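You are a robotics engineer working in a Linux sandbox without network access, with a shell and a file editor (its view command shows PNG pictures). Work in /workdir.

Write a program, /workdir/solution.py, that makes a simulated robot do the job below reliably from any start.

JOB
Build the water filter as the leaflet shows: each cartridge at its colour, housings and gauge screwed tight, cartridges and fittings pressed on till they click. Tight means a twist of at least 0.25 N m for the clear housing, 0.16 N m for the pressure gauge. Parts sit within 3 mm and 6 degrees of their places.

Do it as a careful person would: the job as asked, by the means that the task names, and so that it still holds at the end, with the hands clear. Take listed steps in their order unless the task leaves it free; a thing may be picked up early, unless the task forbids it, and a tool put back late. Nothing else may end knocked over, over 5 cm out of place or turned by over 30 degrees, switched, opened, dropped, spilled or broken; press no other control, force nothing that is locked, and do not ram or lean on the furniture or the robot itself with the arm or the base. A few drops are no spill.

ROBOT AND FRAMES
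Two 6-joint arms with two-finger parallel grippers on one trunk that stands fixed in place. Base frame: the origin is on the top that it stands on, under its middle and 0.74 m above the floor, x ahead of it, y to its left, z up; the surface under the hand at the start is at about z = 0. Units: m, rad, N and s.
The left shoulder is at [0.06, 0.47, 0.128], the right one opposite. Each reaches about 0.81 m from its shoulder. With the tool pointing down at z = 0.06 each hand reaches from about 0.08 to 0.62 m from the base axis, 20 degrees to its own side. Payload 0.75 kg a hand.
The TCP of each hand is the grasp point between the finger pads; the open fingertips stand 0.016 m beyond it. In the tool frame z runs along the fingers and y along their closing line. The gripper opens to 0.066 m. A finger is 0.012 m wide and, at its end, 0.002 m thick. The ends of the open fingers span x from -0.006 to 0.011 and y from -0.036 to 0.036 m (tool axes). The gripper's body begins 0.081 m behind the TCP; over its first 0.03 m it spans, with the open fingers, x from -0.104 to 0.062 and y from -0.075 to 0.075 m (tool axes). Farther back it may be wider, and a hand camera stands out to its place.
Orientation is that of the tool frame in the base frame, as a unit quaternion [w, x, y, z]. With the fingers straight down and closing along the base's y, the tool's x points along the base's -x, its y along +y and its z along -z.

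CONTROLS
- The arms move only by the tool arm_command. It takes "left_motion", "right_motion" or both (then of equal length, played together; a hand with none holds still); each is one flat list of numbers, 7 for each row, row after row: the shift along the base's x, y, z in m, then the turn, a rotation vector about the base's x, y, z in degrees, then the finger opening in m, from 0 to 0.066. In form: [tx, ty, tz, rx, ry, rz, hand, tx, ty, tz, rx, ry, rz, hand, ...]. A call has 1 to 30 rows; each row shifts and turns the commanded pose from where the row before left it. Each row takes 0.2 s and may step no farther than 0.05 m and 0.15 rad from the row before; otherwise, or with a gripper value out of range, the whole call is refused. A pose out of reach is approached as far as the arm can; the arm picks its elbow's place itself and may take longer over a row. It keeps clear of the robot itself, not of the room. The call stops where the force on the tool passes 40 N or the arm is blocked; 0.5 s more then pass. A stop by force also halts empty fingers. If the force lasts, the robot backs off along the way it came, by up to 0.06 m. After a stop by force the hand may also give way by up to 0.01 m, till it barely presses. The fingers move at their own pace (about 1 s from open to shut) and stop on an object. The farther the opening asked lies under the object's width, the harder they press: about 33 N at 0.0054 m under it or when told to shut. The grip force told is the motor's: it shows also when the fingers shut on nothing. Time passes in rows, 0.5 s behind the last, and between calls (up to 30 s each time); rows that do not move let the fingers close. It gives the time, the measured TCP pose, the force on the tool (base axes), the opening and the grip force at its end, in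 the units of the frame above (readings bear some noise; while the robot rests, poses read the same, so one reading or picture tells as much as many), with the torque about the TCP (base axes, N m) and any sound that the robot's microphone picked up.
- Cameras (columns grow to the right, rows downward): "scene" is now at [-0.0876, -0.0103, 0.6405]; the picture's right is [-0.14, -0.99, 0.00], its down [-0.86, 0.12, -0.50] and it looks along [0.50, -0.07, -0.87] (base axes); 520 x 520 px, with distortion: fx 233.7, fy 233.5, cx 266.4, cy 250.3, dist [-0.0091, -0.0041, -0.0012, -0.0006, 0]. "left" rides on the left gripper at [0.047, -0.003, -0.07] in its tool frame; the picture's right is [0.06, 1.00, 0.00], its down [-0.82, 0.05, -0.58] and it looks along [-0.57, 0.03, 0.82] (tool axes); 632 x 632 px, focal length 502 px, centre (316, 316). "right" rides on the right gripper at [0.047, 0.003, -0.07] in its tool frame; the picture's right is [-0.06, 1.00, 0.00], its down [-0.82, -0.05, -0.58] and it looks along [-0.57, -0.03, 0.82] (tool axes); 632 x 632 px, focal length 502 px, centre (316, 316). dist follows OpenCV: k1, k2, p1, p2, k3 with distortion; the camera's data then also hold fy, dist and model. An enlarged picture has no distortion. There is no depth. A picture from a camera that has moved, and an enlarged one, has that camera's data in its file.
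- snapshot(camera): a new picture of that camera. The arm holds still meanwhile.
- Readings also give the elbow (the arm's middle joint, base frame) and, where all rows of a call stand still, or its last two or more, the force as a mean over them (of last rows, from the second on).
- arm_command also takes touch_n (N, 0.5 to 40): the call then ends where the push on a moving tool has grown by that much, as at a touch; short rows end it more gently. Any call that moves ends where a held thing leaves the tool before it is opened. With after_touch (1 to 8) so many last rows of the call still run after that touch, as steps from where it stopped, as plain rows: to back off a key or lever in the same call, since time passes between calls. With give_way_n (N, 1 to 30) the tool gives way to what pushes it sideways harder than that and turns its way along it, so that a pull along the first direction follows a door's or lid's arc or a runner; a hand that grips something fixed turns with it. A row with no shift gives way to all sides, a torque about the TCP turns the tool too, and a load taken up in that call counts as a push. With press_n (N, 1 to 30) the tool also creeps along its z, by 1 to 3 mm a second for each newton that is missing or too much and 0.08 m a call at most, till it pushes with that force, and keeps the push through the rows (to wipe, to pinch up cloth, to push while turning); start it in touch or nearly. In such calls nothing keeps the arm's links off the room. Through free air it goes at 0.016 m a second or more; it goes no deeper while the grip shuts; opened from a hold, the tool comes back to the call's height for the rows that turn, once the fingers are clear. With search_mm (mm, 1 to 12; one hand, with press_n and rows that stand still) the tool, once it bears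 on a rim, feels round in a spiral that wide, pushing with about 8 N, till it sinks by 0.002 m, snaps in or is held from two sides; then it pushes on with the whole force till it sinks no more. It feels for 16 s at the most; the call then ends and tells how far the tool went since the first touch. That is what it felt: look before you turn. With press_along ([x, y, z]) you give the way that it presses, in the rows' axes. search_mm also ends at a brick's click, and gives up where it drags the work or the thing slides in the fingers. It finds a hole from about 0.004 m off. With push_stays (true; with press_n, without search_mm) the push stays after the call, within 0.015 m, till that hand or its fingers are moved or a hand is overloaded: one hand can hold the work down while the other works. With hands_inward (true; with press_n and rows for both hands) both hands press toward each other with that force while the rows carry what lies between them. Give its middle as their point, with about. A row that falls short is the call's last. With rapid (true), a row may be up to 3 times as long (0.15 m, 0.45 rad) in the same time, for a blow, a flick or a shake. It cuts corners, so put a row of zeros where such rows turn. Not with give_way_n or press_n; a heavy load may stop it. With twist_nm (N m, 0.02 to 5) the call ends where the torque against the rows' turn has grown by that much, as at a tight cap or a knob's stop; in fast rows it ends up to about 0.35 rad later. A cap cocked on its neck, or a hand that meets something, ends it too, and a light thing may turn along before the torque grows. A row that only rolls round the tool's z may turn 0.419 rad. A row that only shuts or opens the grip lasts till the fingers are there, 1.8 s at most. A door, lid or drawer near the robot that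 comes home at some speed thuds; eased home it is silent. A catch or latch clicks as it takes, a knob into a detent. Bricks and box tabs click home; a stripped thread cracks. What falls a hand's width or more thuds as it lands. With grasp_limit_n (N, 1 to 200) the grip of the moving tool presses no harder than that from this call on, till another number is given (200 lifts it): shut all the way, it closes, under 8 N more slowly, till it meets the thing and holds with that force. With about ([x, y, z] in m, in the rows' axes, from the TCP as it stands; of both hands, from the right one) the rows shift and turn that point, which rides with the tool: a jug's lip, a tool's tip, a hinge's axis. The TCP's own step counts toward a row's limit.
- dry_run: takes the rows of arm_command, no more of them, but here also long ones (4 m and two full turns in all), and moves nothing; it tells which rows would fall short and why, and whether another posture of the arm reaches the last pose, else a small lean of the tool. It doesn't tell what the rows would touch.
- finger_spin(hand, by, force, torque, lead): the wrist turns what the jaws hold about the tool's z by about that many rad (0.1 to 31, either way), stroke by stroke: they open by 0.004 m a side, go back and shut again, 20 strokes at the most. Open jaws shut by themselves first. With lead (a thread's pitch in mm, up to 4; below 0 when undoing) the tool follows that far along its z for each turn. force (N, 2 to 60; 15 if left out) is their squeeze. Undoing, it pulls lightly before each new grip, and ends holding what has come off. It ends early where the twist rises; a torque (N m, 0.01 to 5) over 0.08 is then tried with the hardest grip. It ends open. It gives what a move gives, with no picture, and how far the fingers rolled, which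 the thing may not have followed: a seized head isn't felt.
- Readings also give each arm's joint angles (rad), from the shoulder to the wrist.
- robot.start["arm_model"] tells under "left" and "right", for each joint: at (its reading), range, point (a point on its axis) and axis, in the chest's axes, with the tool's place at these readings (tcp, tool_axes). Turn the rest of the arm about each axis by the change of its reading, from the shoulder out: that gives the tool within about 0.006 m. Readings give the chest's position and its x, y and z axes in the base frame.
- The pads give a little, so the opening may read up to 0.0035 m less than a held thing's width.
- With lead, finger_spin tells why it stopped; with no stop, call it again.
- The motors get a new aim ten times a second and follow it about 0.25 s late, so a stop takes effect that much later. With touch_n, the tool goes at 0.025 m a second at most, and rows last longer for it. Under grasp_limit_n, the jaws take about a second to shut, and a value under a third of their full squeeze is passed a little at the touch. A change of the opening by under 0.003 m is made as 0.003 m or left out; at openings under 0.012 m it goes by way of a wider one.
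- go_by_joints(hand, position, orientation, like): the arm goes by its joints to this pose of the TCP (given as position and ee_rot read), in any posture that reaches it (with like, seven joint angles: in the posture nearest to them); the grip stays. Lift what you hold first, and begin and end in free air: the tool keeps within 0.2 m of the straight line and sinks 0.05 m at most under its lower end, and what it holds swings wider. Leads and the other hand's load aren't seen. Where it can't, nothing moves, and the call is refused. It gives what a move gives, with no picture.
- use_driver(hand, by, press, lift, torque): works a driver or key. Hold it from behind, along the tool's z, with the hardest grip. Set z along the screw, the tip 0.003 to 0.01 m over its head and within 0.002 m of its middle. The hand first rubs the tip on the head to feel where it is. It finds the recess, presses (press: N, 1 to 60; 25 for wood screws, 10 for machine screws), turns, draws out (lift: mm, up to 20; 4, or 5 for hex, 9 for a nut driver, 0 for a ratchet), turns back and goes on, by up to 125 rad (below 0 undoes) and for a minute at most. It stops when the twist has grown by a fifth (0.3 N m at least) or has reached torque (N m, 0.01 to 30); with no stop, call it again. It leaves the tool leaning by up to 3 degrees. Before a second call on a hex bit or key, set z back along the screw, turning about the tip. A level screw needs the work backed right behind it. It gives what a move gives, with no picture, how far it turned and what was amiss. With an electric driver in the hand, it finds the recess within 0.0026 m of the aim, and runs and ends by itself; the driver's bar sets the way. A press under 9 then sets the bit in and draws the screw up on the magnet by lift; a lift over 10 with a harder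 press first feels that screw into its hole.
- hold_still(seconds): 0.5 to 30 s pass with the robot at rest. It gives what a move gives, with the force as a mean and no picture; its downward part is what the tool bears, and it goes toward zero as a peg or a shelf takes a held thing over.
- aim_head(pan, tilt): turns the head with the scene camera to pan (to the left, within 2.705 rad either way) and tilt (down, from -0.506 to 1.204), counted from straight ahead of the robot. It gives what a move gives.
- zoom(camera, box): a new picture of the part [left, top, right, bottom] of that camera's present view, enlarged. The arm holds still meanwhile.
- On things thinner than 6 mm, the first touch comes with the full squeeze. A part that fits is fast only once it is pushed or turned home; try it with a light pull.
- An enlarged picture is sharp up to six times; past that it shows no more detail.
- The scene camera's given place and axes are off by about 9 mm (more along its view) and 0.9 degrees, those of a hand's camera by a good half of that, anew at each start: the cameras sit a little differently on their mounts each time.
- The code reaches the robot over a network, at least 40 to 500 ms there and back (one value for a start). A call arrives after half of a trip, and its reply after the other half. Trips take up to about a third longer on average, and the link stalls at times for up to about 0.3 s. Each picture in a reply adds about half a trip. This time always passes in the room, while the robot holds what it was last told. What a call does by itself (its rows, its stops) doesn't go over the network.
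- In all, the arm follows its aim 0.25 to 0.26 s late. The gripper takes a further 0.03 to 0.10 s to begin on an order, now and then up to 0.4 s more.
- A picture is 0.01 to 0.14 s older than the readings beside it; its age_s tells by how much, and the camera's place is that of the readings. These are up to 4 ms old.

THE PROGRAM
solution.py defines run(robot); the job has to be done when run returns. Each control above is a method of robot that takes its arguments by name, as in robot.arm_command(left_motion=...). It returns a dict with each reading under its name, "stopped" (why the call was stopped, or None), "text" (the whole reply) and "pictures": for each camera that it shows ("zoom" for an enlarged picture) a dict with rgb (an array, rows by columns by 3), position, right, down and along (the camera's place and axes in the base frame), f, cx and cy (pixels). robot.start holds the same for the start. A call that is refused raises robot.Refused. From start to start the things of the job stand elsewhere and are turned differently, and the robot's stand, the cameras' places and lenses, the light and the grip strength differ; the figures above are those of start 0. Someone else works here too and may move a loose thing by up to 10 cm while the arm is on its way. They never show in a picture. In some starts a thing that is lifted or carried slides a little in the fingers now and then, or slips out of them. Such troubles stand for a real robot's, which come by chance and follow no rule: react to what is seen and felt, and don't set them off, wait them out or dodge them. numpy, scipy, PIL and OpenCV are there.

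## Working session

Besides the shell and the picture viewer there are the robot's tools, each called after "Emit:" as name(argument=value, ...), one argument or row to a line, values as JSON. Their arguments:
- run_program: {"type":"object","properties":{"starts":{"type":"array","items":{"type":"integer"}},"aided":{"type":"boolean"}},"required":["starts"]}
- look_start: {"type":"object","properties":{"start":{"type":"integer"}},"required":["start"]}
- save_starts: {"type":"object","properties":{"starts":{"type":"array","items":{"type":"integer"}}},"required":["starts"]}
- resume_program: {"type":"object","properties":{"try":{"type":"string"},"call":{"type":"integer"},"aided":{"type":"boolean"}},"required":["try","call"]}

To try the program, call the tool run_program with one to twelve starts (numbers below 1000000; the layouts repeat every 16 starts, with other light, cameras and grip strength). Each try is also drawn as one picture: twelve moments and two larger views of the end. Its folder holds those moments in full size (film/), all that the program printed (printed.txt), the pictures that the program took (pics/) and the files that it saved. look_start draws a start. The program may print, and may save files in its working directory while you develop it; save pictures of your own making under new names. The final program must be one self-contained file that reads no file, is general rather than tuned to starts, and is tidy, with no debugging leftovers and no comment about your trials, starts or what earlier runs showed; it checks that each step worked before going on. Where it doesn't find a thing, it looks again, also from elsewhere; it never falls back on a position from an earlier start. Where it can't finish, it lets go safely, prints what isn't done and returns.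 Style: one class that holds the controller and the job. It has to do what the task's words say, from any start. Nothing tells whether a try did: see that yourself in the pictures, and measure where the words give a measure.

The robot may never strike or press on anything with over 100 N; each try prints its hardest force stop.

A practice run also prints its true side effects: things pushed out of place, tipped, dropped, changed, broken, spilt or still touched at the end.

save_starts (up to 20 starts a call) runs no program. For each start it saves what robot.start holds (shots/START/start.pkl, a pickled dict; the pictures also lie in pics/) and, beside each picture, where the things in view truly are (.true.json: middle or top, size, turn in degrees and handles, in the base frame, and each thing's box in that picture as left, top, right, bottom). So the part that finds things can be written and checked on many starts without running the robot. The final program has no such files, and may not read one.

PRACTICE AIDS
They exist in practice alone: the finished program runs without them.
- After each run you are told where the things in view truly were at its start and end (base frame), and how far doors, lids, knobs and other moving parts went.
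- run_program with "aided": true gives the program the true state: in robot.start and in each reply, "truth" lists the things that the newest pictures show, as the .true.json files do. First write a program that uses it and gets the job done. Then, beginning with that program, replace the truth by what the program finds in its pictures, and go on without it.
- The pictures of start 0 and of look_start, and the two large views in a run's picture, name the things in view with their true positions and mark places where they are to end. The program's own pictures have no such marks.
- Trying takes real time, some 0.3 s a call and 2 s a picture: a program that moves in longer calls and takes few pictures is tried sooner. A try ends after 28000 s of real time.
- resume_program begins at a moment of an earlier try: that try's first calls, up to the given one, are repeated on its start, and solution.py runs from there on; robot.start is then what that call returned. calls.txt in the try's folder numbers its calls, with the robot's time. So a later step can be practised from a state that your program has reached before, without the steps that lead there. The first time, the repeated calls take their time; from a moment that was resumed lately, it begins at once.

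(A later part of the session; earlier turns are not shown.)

```bash
cd /workdir; cat src/a_geometry.py src/b_models.py src/c_vision.py
```

```text
"""Builds the three-stage water filter with both arms.

The head camera finds the base and the parts, and each arm calibrates itself against the base with its hand
camera. Every part is then looked at closely, gripped, looked at again in the fingers, mounted and checked.
"""
import itertools
import re
from contextlib import suppress
from types import SimpleNamespace

import cv2
import numpy as np
from scipy.ndimage import map_coordinates, maximum_filter
from scipy.optimize import least_squares
from scipy.spatial.transform import Rotation

rad, norm = np.radians, np.linalg.norm
X, Y, Z = np.eye(3)


# ---------------------------------------------------------------- geometry (poses are 4 x 4, or stacks of them)

def turn(vector):
    return Rotation.from_rotvec(np.reshape(vector, (-1, 3))).as_matrix().reshape(np.shape(vector) + (3,))


def about(axis, angle):
    return turn(np.multiply.outer(angle, axis))


def pose(position=(0, 0, 0), axes=np.eye(3)):
    T = np.zeros(np.broadcast_shapes(np.shape(position)[:-1], axes.shape[:-2]) + (4, 4))
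    T[..., :3, :3], T[..., :3, 3], T[..., 3, 3] = axes, position, 1
    return T


def origin(T):
    return T[..., :3, 3]


def inv(T):
    return np.linalg.inv(T)


def place(T, points):
    """Points of a frame in the frame's parent."""
    return points @ np.swapaxes(T[..., :3, :3], -1, -2) + T[..., None, :3, 3]


def shifted(T, shift):
    return pose(origin(T) + shift, T[..., :3, :3])


def spun(T, angle):
    return T @ pose(axes=about(Z, angle))


def nudged(T, steps, frame=None):
    """T shifted and turned by each row of steps, in this frame or else in the parent's axes at T's origin."""
    frame, steps = pose(origin(T)) if frame is None else frame, np.asarray(steps, float)
    return frame @ pose(steps[..., :3], turn(steps[..., 3:])) @ (inv(frame) @ T)


def heading(vector):
    return np.arctan2(vector[..., 1], vector[..., 0])


def lean(T):
    return np.arccos(np.clip(T[..., 2, 2], -1, 1))


def ramp(value, low, high):
    return np.clip((value - low) / (high - low), 0, 1)


def circle(radius, z=0.0, count=8):
    a = np.arange(count) * 2 * np.pi / count
    return np.c_[radius * np.cos(a), radius * np.sin(a), np.full(count, z)]


def grid(*axes):
    return np.stack(np.meshgrid(*axes, indexing='ij'), -1).reshape(-1, len(axes)).astype(float)


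# A shape is an array of cone frustums, one a row: end a, end b, radius at a, radius at b, bore.

def lathe(*sections, at=(0, 0), bore=0):
    """Upright frustums from (z0, z1, r0[, r1]) in mm."""
    return np.array([[*at, s[0], *at, s[1], s[2], s[-1], bore] for s in sections]) / 1000


def pipe(points, radius):
    """Cylinders along a line of points in mm."""
    return np.array([[*a, *b, radius, radius, 0] for a, b in zip(points, points[1:])]) / 1000


def moved(T, shape):
    return np.c_[place(T, shape[:, :3]), place(T, shape[:, 3:6]), shape[:, 6:]]


def skin(frustum, density=1):
    """Points on the side of a frustum."""
    a, b, (ra, rb, _) = frustum.reshape(3, 3)
    out = circle(1, count=density * int(np.clip(600 * ra, 6, 16))) @ np.linalg.svd([b - a])[2][[1, 2, 0]]
    return np.linspace(a + ra * out, b + rb * out, 2 + int(norm(b - a) / 0.025)).reshape(-1, 3)


def gap_to_shape(points, shape):
    """Signed distance from each point to the shape."""
    length = norm(shape[:, 3:6] - shape[:, :3], axis=1)
    d = points[..., None, :] - shape[:, :3]
    along = np.einsum('...ij,ij->...i', d, shape[:, 3:6] - shape[:, :3]) / length
    off = np.sqrt(np.maximum(np.einsum('...i,...i', d, d) - along ** 2, 0))
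    side = off - shape[:, 6] - (shape[:, 7] - shape[:, 6]) * np.clip(along / length, 0, 1)
    side = np.maximum(side, np.where(shape[:, 8] > 0, shape[:, 8] - off, -1))
    end = np.maximum(-along, along - length)
    return (np.hypot(np.maximum(side, 0), np.maximum(end, 0)) + np.minimum(np.maximum(side, end), 0)).min(-1)


def gap_to_box(points, T, half):
    """Signed distance from each point to a box that stands on the frame T."""
    d = abs(place(inv(T), points) - half * Z) - half
    return norm(np.maximum(d, 0), axis=-1) + np.minimum(d.max(-1), 0)


# ---------------------------------------------------------------- the arms

UPPER_ARM, CRANK, FOREARM, WRIST = np.hypot(0.06, 0.3), np.arctan2(0.06, 0.3), 0.3, 0.1997
REACH = 0.599
LIMITS = rad([[-150, -95, 5, -110, 12, -166], [150, 66, 165, 110, 121, 166]])
PLAY = rad([0.11, 0.66, 0.25, 0.1, 0.12, 0.09])
FOLDING = np.array([0, -0.5, 1, 0, -0.5, 0])    # the joints' way that shortens the arm and does not turn the tool
WIDEST, TIP, PAD = 0.066, 0.016, 0.003
FINGERTIPS, CAMERA, CAMERA_AXIS = np.array([[PAD, 0, TIP], [0.047, 0, -0.07], [-0.57, 0, 0.82]])


def elbow_of(arm, q):
    R = arm.stand[:3, :3] @ about(Z, arm.side * q[..., 0]) @ about(Y, q[..., 1] + CRANK)
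    return origin(arm.stand) + UPPER_ARM * R[..., 2]


def forward(arm, q):
    forearm = arm.stand[:3, :3] @ about(Z, arm.side * q[..., 0]) @ about(Y, q[..., 1] + q[..., 2])
    R = forearm @ about(Z, arm.side * q[..., 3]) @ about(Y, q[..., 4]) @ about(Z, arm.side * q[..., 5])
    return pose(elbow_of(arm, q) + FOREARM * forearm[..., 2] + WRIST * R[..., 2], R)


def wrist_of(T):
    return origin(T) - WRIST * T[..., :3, 2]


def inverse(arm, T):
    T = inv(arm.stand) @ T
    w = wrist_of(T)
    bend = np.arccos(np.clip(((w * w).sum(-1) - UPPER_ARM ** 2 - FOREARM ** 2) / (2 * UPPER_ARM * FOREARM), -1, 0.9995))
    rise = (np.arctan2(norm(w[..., :2], axis=-1), w[..., 2])
            - np.arctan2(FOREARM * np.sin(bend), UPPER_ARM + FOREARM * np.cos(bend)))
    M = np.swapaxes(about(Z, heading(w)) @ about(Y, rise + bend), -1, -2) @ T[..., :3, :3]
    return np.stack([arm.side * heading(w), rise - CRANK, bend + CRANK, arm.side * heading(M[..., 2]),
                     lean(M), arm.side * np.arctan2(M[..., 2, 1], -M[..., 2, 0])], -1)


def stretch(arm, T):
    return norm(wrist_of(T) - origin(arm.stand), axis=-1)


def reaches(arm, T):
    q = inverse(arm, T)
    return (stretch(arm, T) <= REACH) & ((q >= LIMITS[0]) & (q <= LIMITS[1])).all(-1)


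def drawn_in(arm, T):
    """The tool pose leaned as far as the wrist's range demands, and moved level toward the shoulder into reach."""
    T = pose(origin(T), forward(arm, np.minimum(inverse(arm, T), [4, 4, 4, 4, LIMITS[1, 4] - 0.01, 4]))[:3, :3])
    w = wrist_of(T) - origin(arm.stand)
    room = np.sqrt(max((REACH - 0.001) ** 2 - w[2] ** 2, 0.01))
    return shifted(T, w * [1, 1, 0] * min(room / norm(w[:2]) - 1, 0))


def joint_path(arm, q, goals, step):
    """Joint angles from q on, along straight lines of the TCP through the goals."""
    path = np.array([q])
    for goal in goals:
        q, end = path[-1], inverse(arm, goal)
        start = origin(forward(arm, q))
        count = int(np.ceil(max(norm(origin(goal) - start) / step, abs(end - q).max() / min(6 * step, 0.13), 1e-3)))
        axes = forward(arm, np.linspace(q, end, count + 1))[:, :3, :3]
        path = np.vstack([path, inverse(arm, pose(np.linspace(start, origin(goal), count + 1), axes))[1:]])
    return path


def rows_through(aims, step):
    """Rows of shifts and turns through these poses, no longer than about step, that slow down at the end."""
    turns = Rotation.from_matrix(aims[1:, :3, :3] @ inv(aims[:-1, :3, :3])).as_rotvec()
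    legs = np.c_[np.diff(origin(aims), axis=0), turns]
    counts = np.maximum(norm(legs[:, :3], axis=1) / (1.2 * step), norm(legs[:, 3:], axis=1) / min(7 * step, 0.148))
    counts = np.ceil(counts + 1e-9).astype(int)
    rows = np.repeat(legs * [1, 1, 1, *np.degrees([1, 1, 1])] / counts[:, None], counts, 0)
    while norm(rows[-1, :3]) > 0.1 * step + 0.0005:
        rows = np.vstack([rows[:-1], np.outer([0.6, 0.4], rows[-1])])
    return rows


def tool_pose(position, yaw, tilt=0.0):
    """Fingers down, closing across yaw, their tips leaning toward yaw by tilt."""
    return pose(position, about(Z, yaw) @ about(Y, np.pi - tilt))


def backed(T, distance):
    return shifted(T, -np.asarray(distance)[..., None] * T[..., :3, 2])


def bearing(arm, position):
    return heading(position - origin(arm.stand))


def finger_points(opening, side, spacing=15):
    """Points on one finger, in the tool frame."""
    back = np.linspace(-16, 75, 1 + int(91 / spacing))
    width = np.interp(back, [-16, 0, 20, 45, 55], [7, 12, 18, 26, 20])
    faces = zip(np.interp(back, [0, 55], [0, 6]), np.interp(back, [-16, 0, 20, 40, 55], [3, 9, 19, 27, 30]))
    return np.array([[x * w + 2.5 * (b < 10), side * (500 * opening + y), -b] for b, w, face in zip(back, width, faces)
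                     for x in np.linspace(-1, 1, int(45 / spacing)) for y in face]) / 1000


PALM = np.vstack([grid([-22, 0, 22], np.linspace(-76, 76, 9), [-75]), grid([-22, 22], [-76, -38, 38, 76], [-100]),
                  grid([-35, 35], [-20, 0, 20], [-75]), grid([40, 62], [-12, 12], [-70, -95]),
                  grid([-110, -85, -60], [-30, 0, 30], [-95, -140]),
                  circle(35, -130), circle(35, -170), circle(35, -210)]) / 1000


def hand_points(opening, spacing=15):
    return np.vstack([finger_points(opening, 1, spacing), finger_points(opening, -1, spacing), PALM])


# ---------------------------------------------------------------- the parts (mm; z up from each one's foot)

YAWS = rad(np.arange(0, 360, 15))
RIGHTING_TILTS = rad([0, 15, -15, 30, -30, 38, -38, 45, -45, 52])
TILTS = rad([0, 8, -8, 16, -16, 24, -24, 32, -32, 45, -45])


def model(shape, marks, rims=None, lines=np.zeros((0, 6)), fallen=(), flat=False):
    """Marks are (colour, weight, points), and fallen has those that count once the thing has toppled;
    rims tell which ends of each frustum show as an edge; a flat thing shows its silhouette alone."""
    marks, fallen = ([(tint, weight, np.array(points) / 1000) for tint, weight, points in some]
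                     for some in (marks, fallen))
    return SimpleNamespace(shape=shape, lines=lines, rims=rims or [(1, 1)] * len(shape), flat=flat,
                           marks=marks, fallen=fallen, skin=np.vstack([lines[:, :3], *map(skin, shape)]))


def part_model(shape, marks, rims, width, grips, steepest, waist, rests, wall=0, bored=False, faceted=False, **looks):
    """A part and its grasps, by grip and yaw. A grip is (height of the pads, height of the fingertips' lowest corner);
    width is what the fingers close on, at the wall's radius if they pinch one; steepest is their tilt in mounting.
    Once it has fallen it rests at one of the (lean, roll) and is taken by its waist.
    The ends of a bored part differ by a hole alone; a faceted one is best gripped across its flats."""
    part = model(shape, marks, rims, **looks)
    part.waist, part.bored = waist / 1000, bored
    rests = pose(axes=np.array([about(Y, tilt) @ about(Z, roll) for tilt, roll in rad([(0, 0), *rests])]))
    points = place(rests, part.skin)
    part.rests = shifted(rests, -np.c_[(points.min(1) + points.max(1))[:, :2] / 2, points[..., 2].min(1)])
    upright = ~shape[:, [0, 1, 3, 4]].any(1)
    part.core = model(shape[upright], marks, list(itertools.compress(rims, upright)), **looks)
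    part.round, part.height = upright.all(), part.skin[:, 2].max()
    part.radius = max(part.height / 2, 0.024)
    part.width, part.steepest = width / 1000, rad(steepest)
    part.opening = min(part.width + (0.014 if wall else 0.024), WIDEST)

    ranks, pads, tips, walls, part.tilts = np.array(
        [(rank, *grip, side, tilt) for rank, grip in enumerate(np.array(grips) / 1000)
         for side in sorted({wall / 1000, -wall / 1000}) for tilt in TILTS]).T
    depth = (pads - tips - 0.007 * abs(np.sin(part.tilts))) / np.cos(part.tilts)
    pinch = np.c_[0 * pads, walls, pads]
    held = backed(tool_pose(pinch, 0, part.tilts), TIP - np.clip(depth, 0.001, 0.02)) @ pose(-PAD * X)
    part.grasps = spun(np.eye(4), YAWS) @ held[:, None]
    top = -(place(inv(held), part.skin)[..., 2]).min(1)
    part.standoffs = np.maximum(top + TIP + 0.022, 0.05)

    shut, wide = hand_points(part.width, 9), hand_points(part.opening, 9)
    probes = np.vstack([shut[shut[:, 2] < -0.004], *[wide - back * Z for back in (0.0, 0.015, 0.03, 0.045)]])
    probes = place(part.grasps[:, :1] if part.round else part.grasps, probes)
    gaps = np.array([gap_to_shape(probes, frustum[None]).min(-1) for frustum in shape])
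    brushing = ramp(gaps[~upright].min(0, initial=1), 0.005, 0)
    eye = origin(part.grasps @ pose(CAMERA))
    beside = eye * [1, 1, 0] * (shape[:, 6].max() + 0.004) / norm(eye[..., :2], axis=-1, keepdims=True)
    blind = ramp(gap_to_shape(np.linspace(beside, eye, 40), shape).min(0), 0.003, 0)
    blind += 4 * ramp(gap_to_shape(eye, shape), 0.045, 0.03) * (not part.round)
    tilts = np.degrees(part.tilts)[:, None]
    cornered = faceted * (YAWS % np.pi > 0.1)
    costs = (tilts / 16) ** 2 + 0.1 * (tilts < 0) + 0.5 * ranks[:, None] + 3 * brushing + 5 * blind + 3 * cornered
    part.costs = np.where(gaps.min(0) > 0.0005, costs, np.inf)
    return part


def grip_of(part, index, yaw):
    return SimpleNamespace(T=part.grasps[index, yaw], width=part.width, opening=part.opening,
                           standoff=part.standoffs[index])


def fallen_grips(part, T):
    """Grips from above of a fallen part by its waist, with the fingertips clear of the floor."""
    waist, points = place(T, part.waist * Z)[0], place(T, part.skin)
    body = points[abs(part.skin[:, 2] - part.waist) < 0.026] - waist
    upended = T[2, 2] < -0.9
    for yaw, tilt in grid(YAWS[::2], RIGHTING_TILTS):
        tool = tool_pose(waist, yaw + heading(T[:3, 0 if upended else 2]), tilt)
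        oblique = abs(np.sin(2 * yaw)) * (not (upended and part.round))
        low, high = np.quantile(body @ tool[:3, 1], [0, 1])
        width, opening = high - low, min(high - low + 0.016, WIDEST)
        tool = tool @ pose([-PAD, (low + high) / 2, 0.009 - TIP])
        lowest = place(tool, hand_points(width)[:-len(PALM)])[:, 2].min()
        tool = inv(T) @ shifted(tool, max(points[:, 2].min() + 0.003 - lowest, 0) * Z)
        probes = np.vstack([hand_points(width + 0.004, 9),
                            *[hand_points(opening, 9) - back * Z for back in (0.015, 0.03, 0.045)]])
        if width < WIDEST - 0.008 and gap_to_shape(place(tool, probes), part.shape).min() > 0:
            standoff = max(TIP + 0.022 - place(inv(tool), part.skin)[:, 2].min(), 0.05)
            yield SimpleNamespace(T=tool, width=width, opening=opening, standoff=standoff, cost=tilt ** 2 + 8 * oblique)


def axis_points(*heights):
    return [(0, 0, z) for z in heights]


def edge_line(corners, spacing):
    """Points and directions along a line of corners; such an edge shows to an eye on the left of its direction."""
    corners = np.array(corners) / 1000
    return np.array([[*a + (b - a) * t, *(b - a) / norm(b - a)] for a, b in zip(corners, corners[1:])
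                     for t in np.linspace(0, 1, int(1000 * norm(b - a) / spacing))[1:-1]])


def border(x, y, z):
    return [(x, y, z), (-x, y, z), (-x, -y, z), (x, -y, z), (x, y, z)]
< truncated lines 333-516 >
..., image, pixels):
    """The image's values at these pixels, and which of them the view shows."""
    height, width = view.open.shape
    u, v = np.rint(pixels[..., 0]).astype(int), np.rint(pixels[..., 1]).astype(int)
    inside = (u > 1) & (u < width - 2) & (v > 1) & (v < height - 2)
    u, v = u.clip(0, width - 1), v.clip(0, height - 1)
    return image[v, u], inside & (view.open[v, u] > 0)


def in_sight(points, eye, shape, toward=1):
    """Which points have nothing of the shape between them and the eye, or else behind them."""
    way = toward * (eye - points) / norm(eye - points, axis=1)[:, None]
    probes = points[:, None] + np.geomspace(0.001, 0.16, 22)[:, None] * way[:, None]
    ends, radii = shape[:, :6].reshape(-1, 2, 3), shape[:, 6:8].max(1)[:, None]
    near = ((ends.max(1) + radii > probes.min((0, 1))) & (ends.min(1) - radii < probes.max((0, 1)))).all(1)
    return gap_to_shape(probes, shape[near]).min(1) > -0.0002 if near.any() else np.ones(len(points), bool)


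def outline(model, eye, others=None):
    """Points and directions of the edges that a model shows to an eye, all in the model's frame."""
    lines = model.lines[(np.cross(Z, model.lines[:, 3:]) * (eye - model.lines[:, :3])).sum(1) > 0]
    points, ways = [lines[:, :3]], [lines[:, 3:]]
    for (*ends, ra, rb, bore), rims in zip(model.shape, model.rims):
        a, b = np.reshape(ends, (2, 3))
        length = norm(b - a)
        axis = (b - a) / length
        front = eye - a - (eye - a) @ axis * axis
        distance = norm(front)
        front, beside = front / distance, np.cross(axis, front / distance)
        if bore:
            out = circle(1, count=64)
            section = np.array([(r + i * CHAMFER * side, z + (1 - i) * CHAMFER * up) for i in (0, 1)
                                for r, side in ((ra, -1), (bore, 1)) for z, up in ((0, 1), (length, -1))])
            corners = a + section[:, :1, None] * out + section[:, 1:, None] * Z
            aside = ((corners - eye) * np.cross(np.cross(Z, out), corners.mean(0) - eye)).sum(-1)
            points += [corners[k, np.arange(len(out))] for k in (aside.argmin(0), aside.argmax(0))]
            ways += [np.cross(Z, out)] * 2
            continue
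        for centre, radius in itertools.compress([(a, ra), (b, rb)], rims):
            out = circle(1, count=int(np.clip(radius * 2200, 12, 48))) @ [front, beside, axis]
            points.append(centre + radius * out)
            ways.append(np.cross(axis, out))
        graze = (ra + (rb - ra) * ((eye - a) @ axis) / length) / distance
        if abs(graze) < 0.95:
            count = int(np.ceil(min(length / 0.004, 14)))
            for side in (-1, 1):
                out = graze * front + side * np.sqrt(1 - graze ** 2) * beside
                run = b - a + (rb - ra) * out
                points.append(a + ra * out + np.outer((np.arange(count) + 0.5) / count, run))
                ways.append(np.tile(run / norm(run), (count, 1)))
    points, ways = np.vstack(points), np.vstack(ways)
    solids = model.shape[model.shape[:, 8] == 0]
    seen = in_sight(points, eye, solids if others is None else np.vstack([solids, others]))
    if model.flat:
        seen &= in_sight(points, eye, solids, -1)
    return points[seen], ways[seen]


def edges_of(view, model, T, others=None):
    back = inv(T)
    return outline(model, place(back, view.T[:3, 3])[0], None if others is None else moved(back, others))


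def shown(view, model, T, others=None):
    """How many of a model's edge points lie in plain view."""
    return pick(view, view.open, project(view, place(T, edges_of(view, model, T, others)[0])))[1].sum()


def across(view, points, ways):
    """Where edge points show in the picture, and the edges' normals there."""
    pixels = project(view, points)
    way = project(view, points + 1e-4 * ways) - pixels
    return pixels, way[..., ::-1] * [1, -1] / np.maximum(norm(way, axis=-1, keepdims=True), 1e-9)


def edge_score(view, edges, poses, sigma):
    """For each pose, from -1 to 1: how well the picture's edges run along the model's."""
    sigma = 2 ** (round(2 * np.log2(sigma)) / 2)
    if sigma not in view.grains:
        tensor = blur(view.tensor, sigma)
        view.grains[sigma] = tensor[..., :2] / (tensor[..., 2:] + 0.002 / sigma)
    points, ways = edges
    pixels, n = across(view, place(poses, points), ways @ np.swapaxes(poses[..., :3, :3], -1, -2))
    found, seen = pick(view, view.grains[sigma], pixels)
    agree = found[..., 0] * (n[..., 0] ** 2 - n[..., 1] ** 2) + found[..., 1] * 2 * n[..., 0] * n[..., 1]
    return (agree * seen).sum(-1) / np.maximum(seen.sum(-1), np.clip(len(points) / 4, 12, 35))


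def edge_scores(view, edges, poses, sigma):
    return np.concatenate([edge_score(view, edges, some, sigma)
                           for some in np.array_split(poses, 1 + len(poses) // 200)])


def colour_score(view, model, poses):
    """For each pose, up to 1: how well the picture's colours match the model's."""
    total = weights = 0
    for tint, weight, points in model.fallen if model.fallen and lean(poses).mean() > 0.8 else model.marks:
        found, seen = pick(view, view.tints[tint], project(view, place(poses, points)))
        total = total + weight * (found * seen).mean(-1)
        weights = weights + max(weight, 0) * np.maximum(seen.mean(-1), 0.4)
    return total / weights if model.marks else 1


def score(view, model, poses, sigma=1, others=None):
    """For each of several poses that lie close together, up to 1: how well the picture shows the model there."""
    edges = edges_of(view, model, poses[len(poses) // 2], others)
    return edge_scores(view, edges, poses, sigma) + 0.5 * colour_score(view, model, poses) - 0.5


def pixel_size(view, T):
    return norm(origin(T) - origin(view.T)) / view.f


def best_of(view, model, groups, leeway):
    """The pose that matches the view best, out of groups of poses that lie close together."""
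    sigma = max(leeway / pixel_size(view, groups[0][0]), 1)
    return np.concatenate(groups)[np.argmax([score(view, model, poses, sigma) for poses in groups])]


def search(view, model, T, spans, frame=None, others=None):
    """The pose within spans of T (three shifts, three turns) that matches the view best, and its score."""
    spans, pixel = np.array(spans, float), pixel_size(view, T)
    pivot = origin(T if frame is None else frame)
    lever = np.r_[1, 1, 1, [norm(place(T, model.skin) - pivot, axis=1).max()] * 3]
    step = 1.5 * pixel
    while np.prod(2 * np.ceil(spans * lever / step) + 1) > 3000:
        step *= 1.2
    while True:
        counts = np.ceil(spans * lever / step).astype(int)
        shares = grid(*[np.arange(-n, n + 1) / max(n, 1) for n in counts])
        poses = nudged(T, shares * spans, frame)
        scores = score(view, model, poses, max(0.5 * step / pixel, 1), others)
        T = poses[(scores - 0.02 * norm(shares, axis=1)).argmax()]
        if step < 1.6 * pixel:
            return T, scores.max()
        spans, step = np.minimum(spans, 1.2 * step / lever), max(step / 2.5, 1.5 * pixel)


def match(view, model, T, width, others=None):
    """The model's edge points that have a picture edge within width pixels, with its place and normal."""
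    points, ways = edges_of(view, model, T, others)
    pixels, n = across(view, place(T, points), ways @ T[:3, :3].T)
    offsets = np.arange(-width - 1, width + 1.1, 0.5)
    probes = pixels[:, None] + offsets[:, None] * n[:, None]
    values = np.stack([map_coordinates(view.shade[..., c], probes.T[::-1], order=1, mode='nearest').T
                       for c in range(3)], -1)
    slope = norm(values[:, 2:] - values[:, :-2], axis=-1)
    peak = (slope[:, 1:-1] >= slope[:, :-2]) & (slope[:, 1:-1] > slope[:, 2:])
    k = (peak * slope[:, 1:-1] * np.exp(-(offsets[2:-2] / (width + 0.5)) ** 2)).argmax(1)
    rows = np.arange(len(k))
    low, top, high = (slope[rows, k + i] for i in range(3))
    offset = offsets[k + 2] + 0.25 * (low - high) / np.minimum(low - 2 * top + high, -1e-6)
    good = peak[rows, k] & (top > 0.03) & pick(view, view.open, probes)[1].all(1)
    return points[good], (pixels + offset[:, None] * n)[good], n[good]


def misfit(view, matches, T, camera=None):
    points, pixels, normals = matches
    return ((project(view, place(T, points), camera) - pixels) * normals).sum(1)


def refine(view, model, T, spreads, frame=None, others=None, widths=(4, 3, 2)):
    """T moved onto the picture's edges; spreads tell how far it may be off in each of the six ways."""
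    spreads, x = np.array(spreads, float), np.zeros(6)
    for width in widths:
        points, pixels, normals = match(view, model, nudged(T, x * spreads, frame), width, others)
        for _ in range(4):
            poses = nudged(T, (x + 0.01 * np.eye(7, 6)) * spreads, frame)
            errors = ((project(view, place(poses, points)) - pixels) * normals).sum(-1)
            slopes = (errors[:6] - errors[6]) / 0.01
            weighted = slopes / (1 + (3 * errors[6] / width) ** 2) / (1 + len(points) / 30) * (3 / width) ** 2
            x -= np.linalg.solve(weighted @ slopes.T + np.eye(6), weighted @ errors[6] + x)
    return nudged(T, x * spreads, frame)


def fit(view, model, T, ranges, spreads, frame=None, others=None):
    """The best match, and its score, within ever wider ranges of T; a good match ends the search,
    and a poor one has to be much better to count."""
    best = None, -np.inf
    for spans in ranges:
        found, _ = search(view, model, T, spans, frame, others)
        found = refine(view, model, found, spreads, frame, others, widths=(8, 5, 3, 2))
        quality = score(view, model, found[None], max(0.0002 / pixel_size(view, T), 1), others)[0]
        if quality > best[1] + 0.04 + 0.5 * max(0.6 - quality, 0):
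            best = found, quality
        if quality > 0.65:
            break
    return best


def cover(mask, pixels):
    cv2.fillConvexPoly(mask, cv2.convexHull(np.rint(pixels).clip(-5000, 5000).astype('i4')), 1)


def explain(view, bodies, tints=()):
    """Takes these colours, or else all, of known convex bodies out of the view, so that they pass for nothing else."""
    mask = np.zeros_like(view.open)
    for points in bodies:
        if place(inv(view.T), points)[:, 2].min() > 0.03:
            cover(mask, project(view, points))
    for tint in tints or list(view.tints):
        view.tints[tint] = view.tints[tint] * (1 - cv2.dilate(mask, np.ones((5, 5), 'u1')))


def read_end(view, part, T):
    """Looks at the end of a bored part that faces the camera. Gives T, turned end for end if a hole shows
    where none belongs or the reverse, and how uneven that end looks."""
    eye = place(inv(T), origin(view.T))[0]
    rings = np.array([circle(radius, part.height * (eye[2] > 0), 24) for radius in (0.0015, 0.0075)])
    colours, seen = pick(view, blur(view.rgb, 1), project(view, place(T, rings)))
    if not (part.bored and seen.all()) or abs(eye[2] - part.height / 2) < part.height / 2 + 0.35 * norm(eye):
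        return T, 0
    middle, face = np.log(colours.sum(-1) + 15.0)
    right = (np.median(face) - np.median(middle) > 0.3) == (eye[2] < 0)
    return T if right else T @ pose(part.height * Z, about(Y, np.pi)), face.std()


def silhouette(view, shape):
    mask = np.zeros_like(view.open)
    for frustum in shape:
        cover(mask, project(view, skin(frustum, 3)))
    return mask


def merit(view, part, T, quality):
    """A match's score plus how much more the part's colour shows within its silhouette than close round it;
    nothing for a poor match or one that lies largely out of sight."""
    mask = silhouette(view, moved(T, part.shape))
    band = cv2.distanceTransform(1 - mask, cv2.DIST_L2, 3) < 0.003 / pixel_size(view, T)
    tint = view.tints[(part.fallen or part.marks)[0][0]]
    contrast = cv2.mean(tint, mask * view.open)[0] - cv2.mean(tint, band * (1 - mask) * view.open)[0]
    in_view = pick(view, mask, project(view, place(T, part.skin)))[1].mean()
    return (quality + contrast) * (quality > 0.33 and in_view > 0.75)


def freedom(part, T):
    """How far off the first match of a resting part may be, in each of the six ways."""
    askew = abs(T[2, 2]) < 0.95
    return [0.003, 0.003, 0.002, 0.05 * askew, 0.05 * askew, 0.05 * (askew or not part.round)]


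def settle_in(view, part, T, others):
    """The best match, and its score, of a part that rests as T has it, but turned any way and somewhat shifted."""
    spreads = freedom(part, T)
    yaws = np.arange(0, 2 * np.pi, 0.009 / np.ptp(part.skin, axis=0).max()) if spreads[5] else [0]
    for reach, step in (part.radius, 0.0045), (0.005, 0.0017):
        shifts = grid(*[np.arange(-reach, reach + step / 2, step)] * 2, [0])
        turned = nudged(T, np.outer(yaws, np.eye(6)[5]), pose(place(T, part.skin).mean(0)))
        colours = np.array([colour_score(view, part, shifted(one, shifts)) for one in turned])
        if colours.max() < 0.3:
            return T, 0
        tries = [shifted(turned[i], shifts[np.argsort(-colours[i])[:60]]) for i in np.argsort(-colours.max(1))[:25]]
        T = best_of(view, part, tries, step / 2)
    return fit(view, part, T, [[0.002, 0.002, 0, 0, 0, 3 * spreads[5]]], spreads, others=others)


def spot(view, part, spots, peaks, others):
    """Upright poses, with their scores, where the view shows a part; spots is a map, NaN where none can stand."""
    free = ~np.isnan(spots[..., 0])
    colour = colour_score(view, part, pose(spots[free]))
    free[free] = colour > 0.1
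    if not free.any():
        return []
    poses = spun(pose(spots[free]), heading(origin(view.T) - spots[free]))
    edges = outline(part.core, np.array([0.4, 0, 0.6]))
    rough = np.full(free.shape, -1.0)
    sigma = 0.002 / pixel_size(view, poses[len(poses) // 2])
    rough[free] = 0.5 * colour[colour > 0.1] + edge_scores(view, edges, poses, sigma)
    tops = np.flatnonzero((rough == maximum_filter(rough, 7))[free])
    found = []
    for T in poses[tops[np.argsort(-rough[free][tops])[:peaks]]]:
        if not part.round:
            tries = nudged(T, grid(*[np.linspace(-0.008, 0.008, 9)] * 2, *[[0]] * 4))
            T = best_of(view, part, [spun(tries, yaw) for yaw in np.arange(0, 6.28, 0.21)], 0.0012)
        spans = [0.006, 0.006, 0, 0, 0, 0] if part.round else [0.003, 0.003, 0, 0, 0, 0.15]
        found.append(search(view, part, T, spans, others=others))
    return found


def oddities(view, spots, backdrop):
    """The places on a map of spots, likeliest first, that show neither wood nor what an earlier backdrop shows."""
    new = ramp(abs(view.shade - develop(backdrop).shade).max(-1), 0.08, 0.2) if backdrop else view.open
    odd = view.tints['odd'] * new
    values, seen = pick(view, blur(odd, 0.007 * view.f / view.T[2, 3]), project(view, spots + 0.014 * Z))
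    values = values * seen
    peaks = (values == maximum_filter(values, 11)) & (values > 0.2)
    return sorted(zip(values[peaks], spots[peaks]), key=lambda item: -item[0])
```

```bash
cd /workdir; sed -n 95,219p src/b_models.py; sed -n 1,68p src/c_vision.py
```

```text
                     for t in np.linspace(0, 1, int(1000 * norm(b - a) / spacing))[1:-1]])


def border(x, y, z):
    return [(x, y, z), (-x, y, z), (-x, -y, z), (x, -y, z), (x, y, z)]


def cartridge(tint):
    return part_model(lathe((0, 86.2, 18), (86.2, 88, 18, 16.4)),
                      [(tint, 1, axis_points(10, 25, 40, 55)), (tint, 1, circle(11, 88)), (tint, -1, circle(25, 88))],
                      [(1, 0), (1, 1)], width=36, grips=[(52, 40), (72, 60)], steepest=17,
                      waist=52, rests=[(90, 0), (65, 0)], bored=True,
                      fallen=[(tint, 1, axis_points(8, 26, 44, 62, 80))])


NECK = [(x, 0, z) for x, z in [(0, 34.4), (0, 110), (2.5, 120), (7.5, 127.5), (15.5, 133), (25, 136), (36, 136.8),
                               (47, 135), (56.5, 128.5), (62, 118.5), (63, 108), (63, 98)]]
PARTS = {
    'housing': part_model(
        lathe((0, 18.5, 27.5), (18.5, 110.5, 26.4), (110.5, 124.5, 27.5), (124.5, 128, 27.5, 24.6)),
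        [('grey', 1, circle(18, 128)), ('white', 0.5, circle(18, 128)), ('white', -0.7, circle(45, 128))],
        [(1, 1), (0, 0), (1, 1), (0, 1)], width=54, grips=[(116, 104), (92, 80)], steepest=25,
        waist=92, rests=[(90, 0)],
        fallen=[('grey', 1, axis_points(30, 60, 90, 120)), ('white', 1, axis_points(114, 124))]),
    'green cartridge': cartridge('green'),
    'black cartridge': cartridge('black'),
    'ring': part_model(
        lathe((0, 6, 28.45), bore=22.05), [('red', 1, circle(25.5, 4, 16)), ('red', -1, circle(10, 4))],
        [(1, 1)], width=6.2, grips=[(3, 0.8)], steepest=33, waist=3, rests=[], wall=25.3),
    'knob': part_model(
        lathe((0, 13, 11.5), (13, 24.5, 16.9), (24.5, 27, 16.9, 15)),
        [('blue', 1, circle(11, 27)), ('blue', -1, circle(26, 22))],
        [(1, 0), (1, 0), (1, 1)], width=33, grips=[(19, 10)], steepest=25,
        waist=19, rests=[(66, 0), (90, 0), (180, 0)], bored=True, flat=True,
        fallen=[('blue', 1, [*circle(9, 2), *circle(14, 20)])]),
    'wheel': part_model(
        lathe((0, 11.7, 15), (11.7, 13, 15, 13.9)), [('yellow', 1, circle(7, 13)), ('yellow', -1, circle(23, 10))],
        [(1, 0), (1, 1)], width=30, grips=[(8, 3)], steepest=17,
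        waist=6.5, rests=[(90, 0), (180, 0)], bored=True, fallen=[('yellow', 1, circle(10, 6.5))]),
    'gauge': part_model(
        lathe((0, 14, 10.5), (14, 32, 20), (32, 34, 20, 17.3)),
        [('white', 1, circle(10, 34)), ('white', -1, circle(23, 34))],
        [(1, 0), (1, 0), (1, 1)], width=40, grips=[(24, 14)], steepest=9,
        waist=23, rests=[(56, 0), (90, 0), (180, 0)],
        fallen=[('odd', 1, circle(15, 22)), ('yellow', 0.5, circle(7, 2))]),
    'white cartridge': cartridge('white'),
    'elbow': part_model(
        np.vstack([lathe((0, 15, 12.5), (15, 31.7, 10.6), (31.7, 35.8, 10.6, 6.5)),
                   pipe([(5, 0, 25), (23.8, 0, 25)], 8.6), pipe([(23.8, 0, 25), (27.8, 0, 25)], 6.8)]),
        [('grey', 1, circle(6, 34)), ('grey', 0.5, axis_points(8, 20)), ('grey', -1, circle(38, 20))],
        [(1, 1), (0, 0), (1, 1), (0, 1), (0, 1)], width=25, grips=[(11, 4)], steepest=17, faceted=True,
        waist=25, rests=[(97, 80), (97, -80), (180, 0)],
        fallen=[('grey', 1, [*circle(8, 8), *circle(6, 25)]), ('blue', 0.5, [(26, 0, 25)])]),
    'spout': part_model(
        np.vstack([lathe((0, 28.7, 16), (28.7, 34.4, 16, 11)), pipe(NECK, 4)]),
        [('grey', 1, circle(13.5, 31.5)), ('grey', 1, NECK[4:9]), ('grey', -0.5, circle(26, 30))],
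        [(1, 0), (1, 1)] + [(0, 0)] * 11, width=8, grips=[(88, 72)], steepest=9,
        waist=17, rests=grid([74, 97, 111], [85, -85]),
        fallen=[('odd', 1, [*axis_points(4, 10, 16, 22, 28, 45, 56, 67, 78, 89, 100), *NECK]),
                ('odd', -0.6, [*grid([-16, 16], [0], [50, 75, 100]), (32, 0, 120), (46, 0, 105), (32, 0, 152)])]),
}

# The base: half the size of its plate in m, and its sockets and studs (x, y, radius, top) in mm.
PLATE = np.array([0.07, 0.19, 0.0165])
SOCKETS = [(20, 82), (20, 0), (20, -82)]
STUDS = {'gauge': (-38, 152, 4.1, 44.8), 'elbow': (35, 158, 4.7, 45.5), 'wheel': (-46, 0, 3, 39.3),
         'knob': (-38, -152, 3.9, 45.5), 'spout': (35, -158, 5.8, 45.7)}
BASE = model(
    np.vstack([lathe((33, 52, 21.7), (52, 53, 21.7, 20.9), (53, 68.2, 5), at=at) for at in SOCKETS]
              + [lathe((33, top, radius), at=(x, y)) for x, y, radius, top in STUDS.values()]),
    [('white', 1, [(x, y + d, 53) for x, y in SOCKETS for d in (-13, 13)]),
     ('grey', 2, grid([-55, 0, 55], [-175, -120, -41, 41, 120, 175], [33])),
     ('grey', -1, [*grid([-100, 110], [-150, -50, 50, 150], [0]), *grid([-30, 30], [-225, 225], [0])])],
    rims=[(1, 0), (1, 0), (0, 1)] * 3 + [(0, 1)] * 5,
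    lines=np.vstack([edge_line(border(69.1, 189.1, 30.5), 8), edge_line(border(69.4, 189.5, 1.9)[::-1], 8)]))

# The open fingers in the tool frame, by the edges that they show to the hand's camera.
FINGER = np.array([(13.63, 47.39, -12), (8.56, 33.1, 16.26), (-1.64, 32.93, 15.84), (-15.01, 36.68, -20)])
FINGERS = model(np.zeros((0, 9)),
                [('black', 1, grid([0, 5], [-35, 35], [0, 10])), ('black', -1, grid([0, 5], [-29, 29], [8, 14]))],
                lines=np.vstack([edge_line(FINGER[::way] * [1, side, 1], 1.8) for side in (-1, 1) for way in (-1, 1)]))

# The leaflet, from the right end of its lower edge, leans back against the window sill.
LEAFLET_WIDTH, LEAFLET_SLOPE, SILL = 0.42, 0.72, 0.17
LEAFLET = model(np.zeros((0, 9)), [('grey', 2, grid([4, 12], np.arange(15, 380, 20), [4])),
                                   ('wood', 2, grid([-5, -12], np.arange(15, 380, 20), [0])),
                                   ('grey', 1, grid(np.arange(20, 160, 20), [6, 14], [0])),
                                   ('wood', 1, grid(np.arange(20, 160, 20), [-6, -14], [0]))])


def seat(kind, at, home, entry, yaw=0):
    """A place on the base: the height of the part's foot when it is home, and when it first meets its guide."""
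    T = spun(pose(np.array([*at[:2], home]) / 1000), rad(yaw))
    return SimpleNamespace(kind=kind, T=T, entry=(entry - home) / 1000)


def new_part(kind, T, seat=None):
    """A part's state: `coaxed` if the last try only set it right on its seat, `fast` once clicked or tight."""
    return SimpleNamespace(kind=kind, model=PARTS[kind], T=T, seat=seat, pushes=0, coaxed=False, fast=False, done=False)


STEPS = ([seat(kind, STUDS[kind], 33, STUDS[kind][3]) for kind in ('gauge', 'knob', 'wheel')]
         + [seat('elbow', STUDS['elbow'], 33, STUDS['elbow'][3], yaw=90)]
         + [seat('ring', at, 33, 53) for at in SOCKETS]
         + [seat(colour + ' cartridge', at, 53, 68.2) for colour, at in zip(('white', 'black', 'green'), SOCKETS)]
         + [seat('housing', at, 39, 141) for at in SOCKETS]
         + [seat('spout', STUDS['spout'], 33, STUDS['spout'][3], yaw=-90)])
# The twist to reach, with room for the wrist's friction, and the heights of the fingertips for turning.
THREADS = {'gauge': SimpleNamespace(twist=0.36, tips=[0.014]),
           'housing': SimpleNamespace(twist=0.5, tips=[0.104, 0.09, 0.078, 0.066])}

# The robot's own head mast and shoulders, and a map of the top.
MAST = np.vstack([lathe((0, 75, 52)), pipe([(0, 0, 60), (-30, 0, 260), (-80, 0, 600)], 42)])
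TURRET = lathe((-128, -108, 110), (-108, 90, 70))
SPOTS = grid(np.arange(-0.03, 0.7, 0.005), np.arange(-0.56, 0.56, 0.005), [0]).reshape(146, -1, 3)
BENCH = 0.52                    # farther right of the base than this lie the things of another job
REST_HEIGHT = 0.012             # of the rest that the rings lie on
CHAMFER = 0.001                 # of the rings' edges
HOVER = 0.016                   # the height at which a load is looked at over its guide
SLACK = 0.01                    # by which the fingers open between two strokes of screwing
STROKE = rad(162)               # how far the wrist rolls either way
PUSH, FINGERTIP_PUSH = 25, 30   # N
RELAY_COST = 3                  # of setting a part down to take it anew
PATIENCE = 20                   # tries at one seat
SEARCHES = 4                    # of the whole top, for one that is lost


# ---------------------------------------------------------------- pictures

def blur(image, sigma):
    return cv2.GaussianBlur(image, (0, 0), sigma)


def wood_colour(rgb):
    sample = rgb[::4, ::4].reshape(-1, 3) + 6.0
    r, g, b = sample.T
    wood = sample[(r > 1.05 * g) & (r < 1.8 * g) & (g > 1.2 * b) & (g < 2.8 * b) & (g > 30)]
    return np.median(wood, 0) if len(wood) > 300 else np.array([135, 100, 60])


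def tints(rgb, wood):
    """How much each pixel looks like each colour, with the wooden top as the colour reference."""
    r, g, b = np.moveaxis((blur(rgb, 1) + 6) / wood * [1.35, 1, 0.6], 2, 0).astype('f4')
    green, blue = ramp(g / np.maximum(r, b), 1.1, 1.28), ramp(b / np.maximum(r, g), 1.08, 1.25)
    grey = ramp(b / r, 0.52, 0.66) * ramp(r / g, 1.33, 1.22) * (1 - green) * (1 - blue)
    wooden = ramp(b / r, 0.66, 0.52) * ramp(r / g, 1.1, 1.2) * ramp(r / g, 2.2, 1.7)
    black = np.maximum(grey * ramp(g, 1.1, 0.75), ramp(g, 0.5, 0.3))
    yellow = ramp(g * g / b, 2.3, 3.4) * ramp(g / b, 1.8, 2.1) * ramp(r / g, 1.6, 1.4)
    return dict(red=ramp(r / g, 1.7, 2.2), green=green, blue=blue * ramp(b - g, 0.05, 0.15), yellow=yellow,
                white=grey * ramp(g, 0.9, 1.5), grey=grey, black=black, wood=wooden,
                odd=np.max([1 - wooden, black, yellow], 0))


def fill_flutes(rgb, blue):
    """Paints over the knob and the small bays of its flutes, which leaves it the silhouette of two plain cylinders."""
    mask = cv2.morphologyEx((blue > 0.5).astype('u1'), cv2.MORPH_OPEN, np.ones((5, 5), 'u1'))
    for contour in cv2.findContours(mask, cv2.RETR_EXTERNAL, cv2.CHAIN_APPROX_SIMPLE)[0]:
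        corners = np.sort(cv2.convexHull(contour, returnPoints=False)[:, 0])
        bays = [contour[np.arange(a, b + 1) % len(contour)]
                for a, b in zip(corners, [*corners[1:], corners[0] + len(contour)])]
        small = [cv2.contourArea(bay) < 0.014 * cv2.contourArea(contour) for bay in bays]
        cv2.fillPoly(rgb, [np.vstack([bay[:1] if fill else bay for bay, fill in zip(bays, small)])],
                     cv2.mean(rgb, mask))


def develop(view):
    """A copy of a view with the pictures of colours and edges, which take up much memory."""
    rgb = view.rgb.astype('f4')
    colours = tints(rgb, view.wood)
    fill_flutes(rgb, colours['blue'])
    shade = np.log(blur(rgb, 0.7) + 25)
    gx, gy = cv2.Sobel(shade, -1, 1, 0) / 8, cv2.Sobel(shade, -1, 0, 1) / 8
    return SimpleNamespace(**vars(view), plain=view, shade=shade, tints=colours, grains={},
                           tensor=np.stack([gx * gx - gy * gy, 2 * gx * gy, gx * gx + gy * gy], -1).sum(2))


def make_view(picture, wood=None):
    u, _, v = np.linalg.svd(np.c_[picture['right'], picture['down'], picture['along']])
    rgb, centre = picture['rgb'], np.array([picture['cx'], picture['cy']])
    return SimpleNamespace(T=pose(picture['position'], u @ v), f=picture['f'], centre=centre, rgb=rgb,
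                           wood=wood_colour(rgb) if wood is None else wood, open=np.ones(rgb.shape[:2], 'u1'))


def project(view, points, camera=None):
    p = place(inv(view.T if camera is None else camera), points)
    return p[..., :2] / np.maximum(p[..., 2:], 1e-3) * view.f + view.centre


def pick(view, image, pixels):
    """The image's values at these pixels, and which of them the view shows."""
    height, width = view.open.shape
    u, v = np.rint(pixels[..., 0]).astype(int), np.rint(pixels[..., 1]).astype(int)
    inside = (u > 1) & (u < width - 2) & (v > 1) & (v < height - 2)
```

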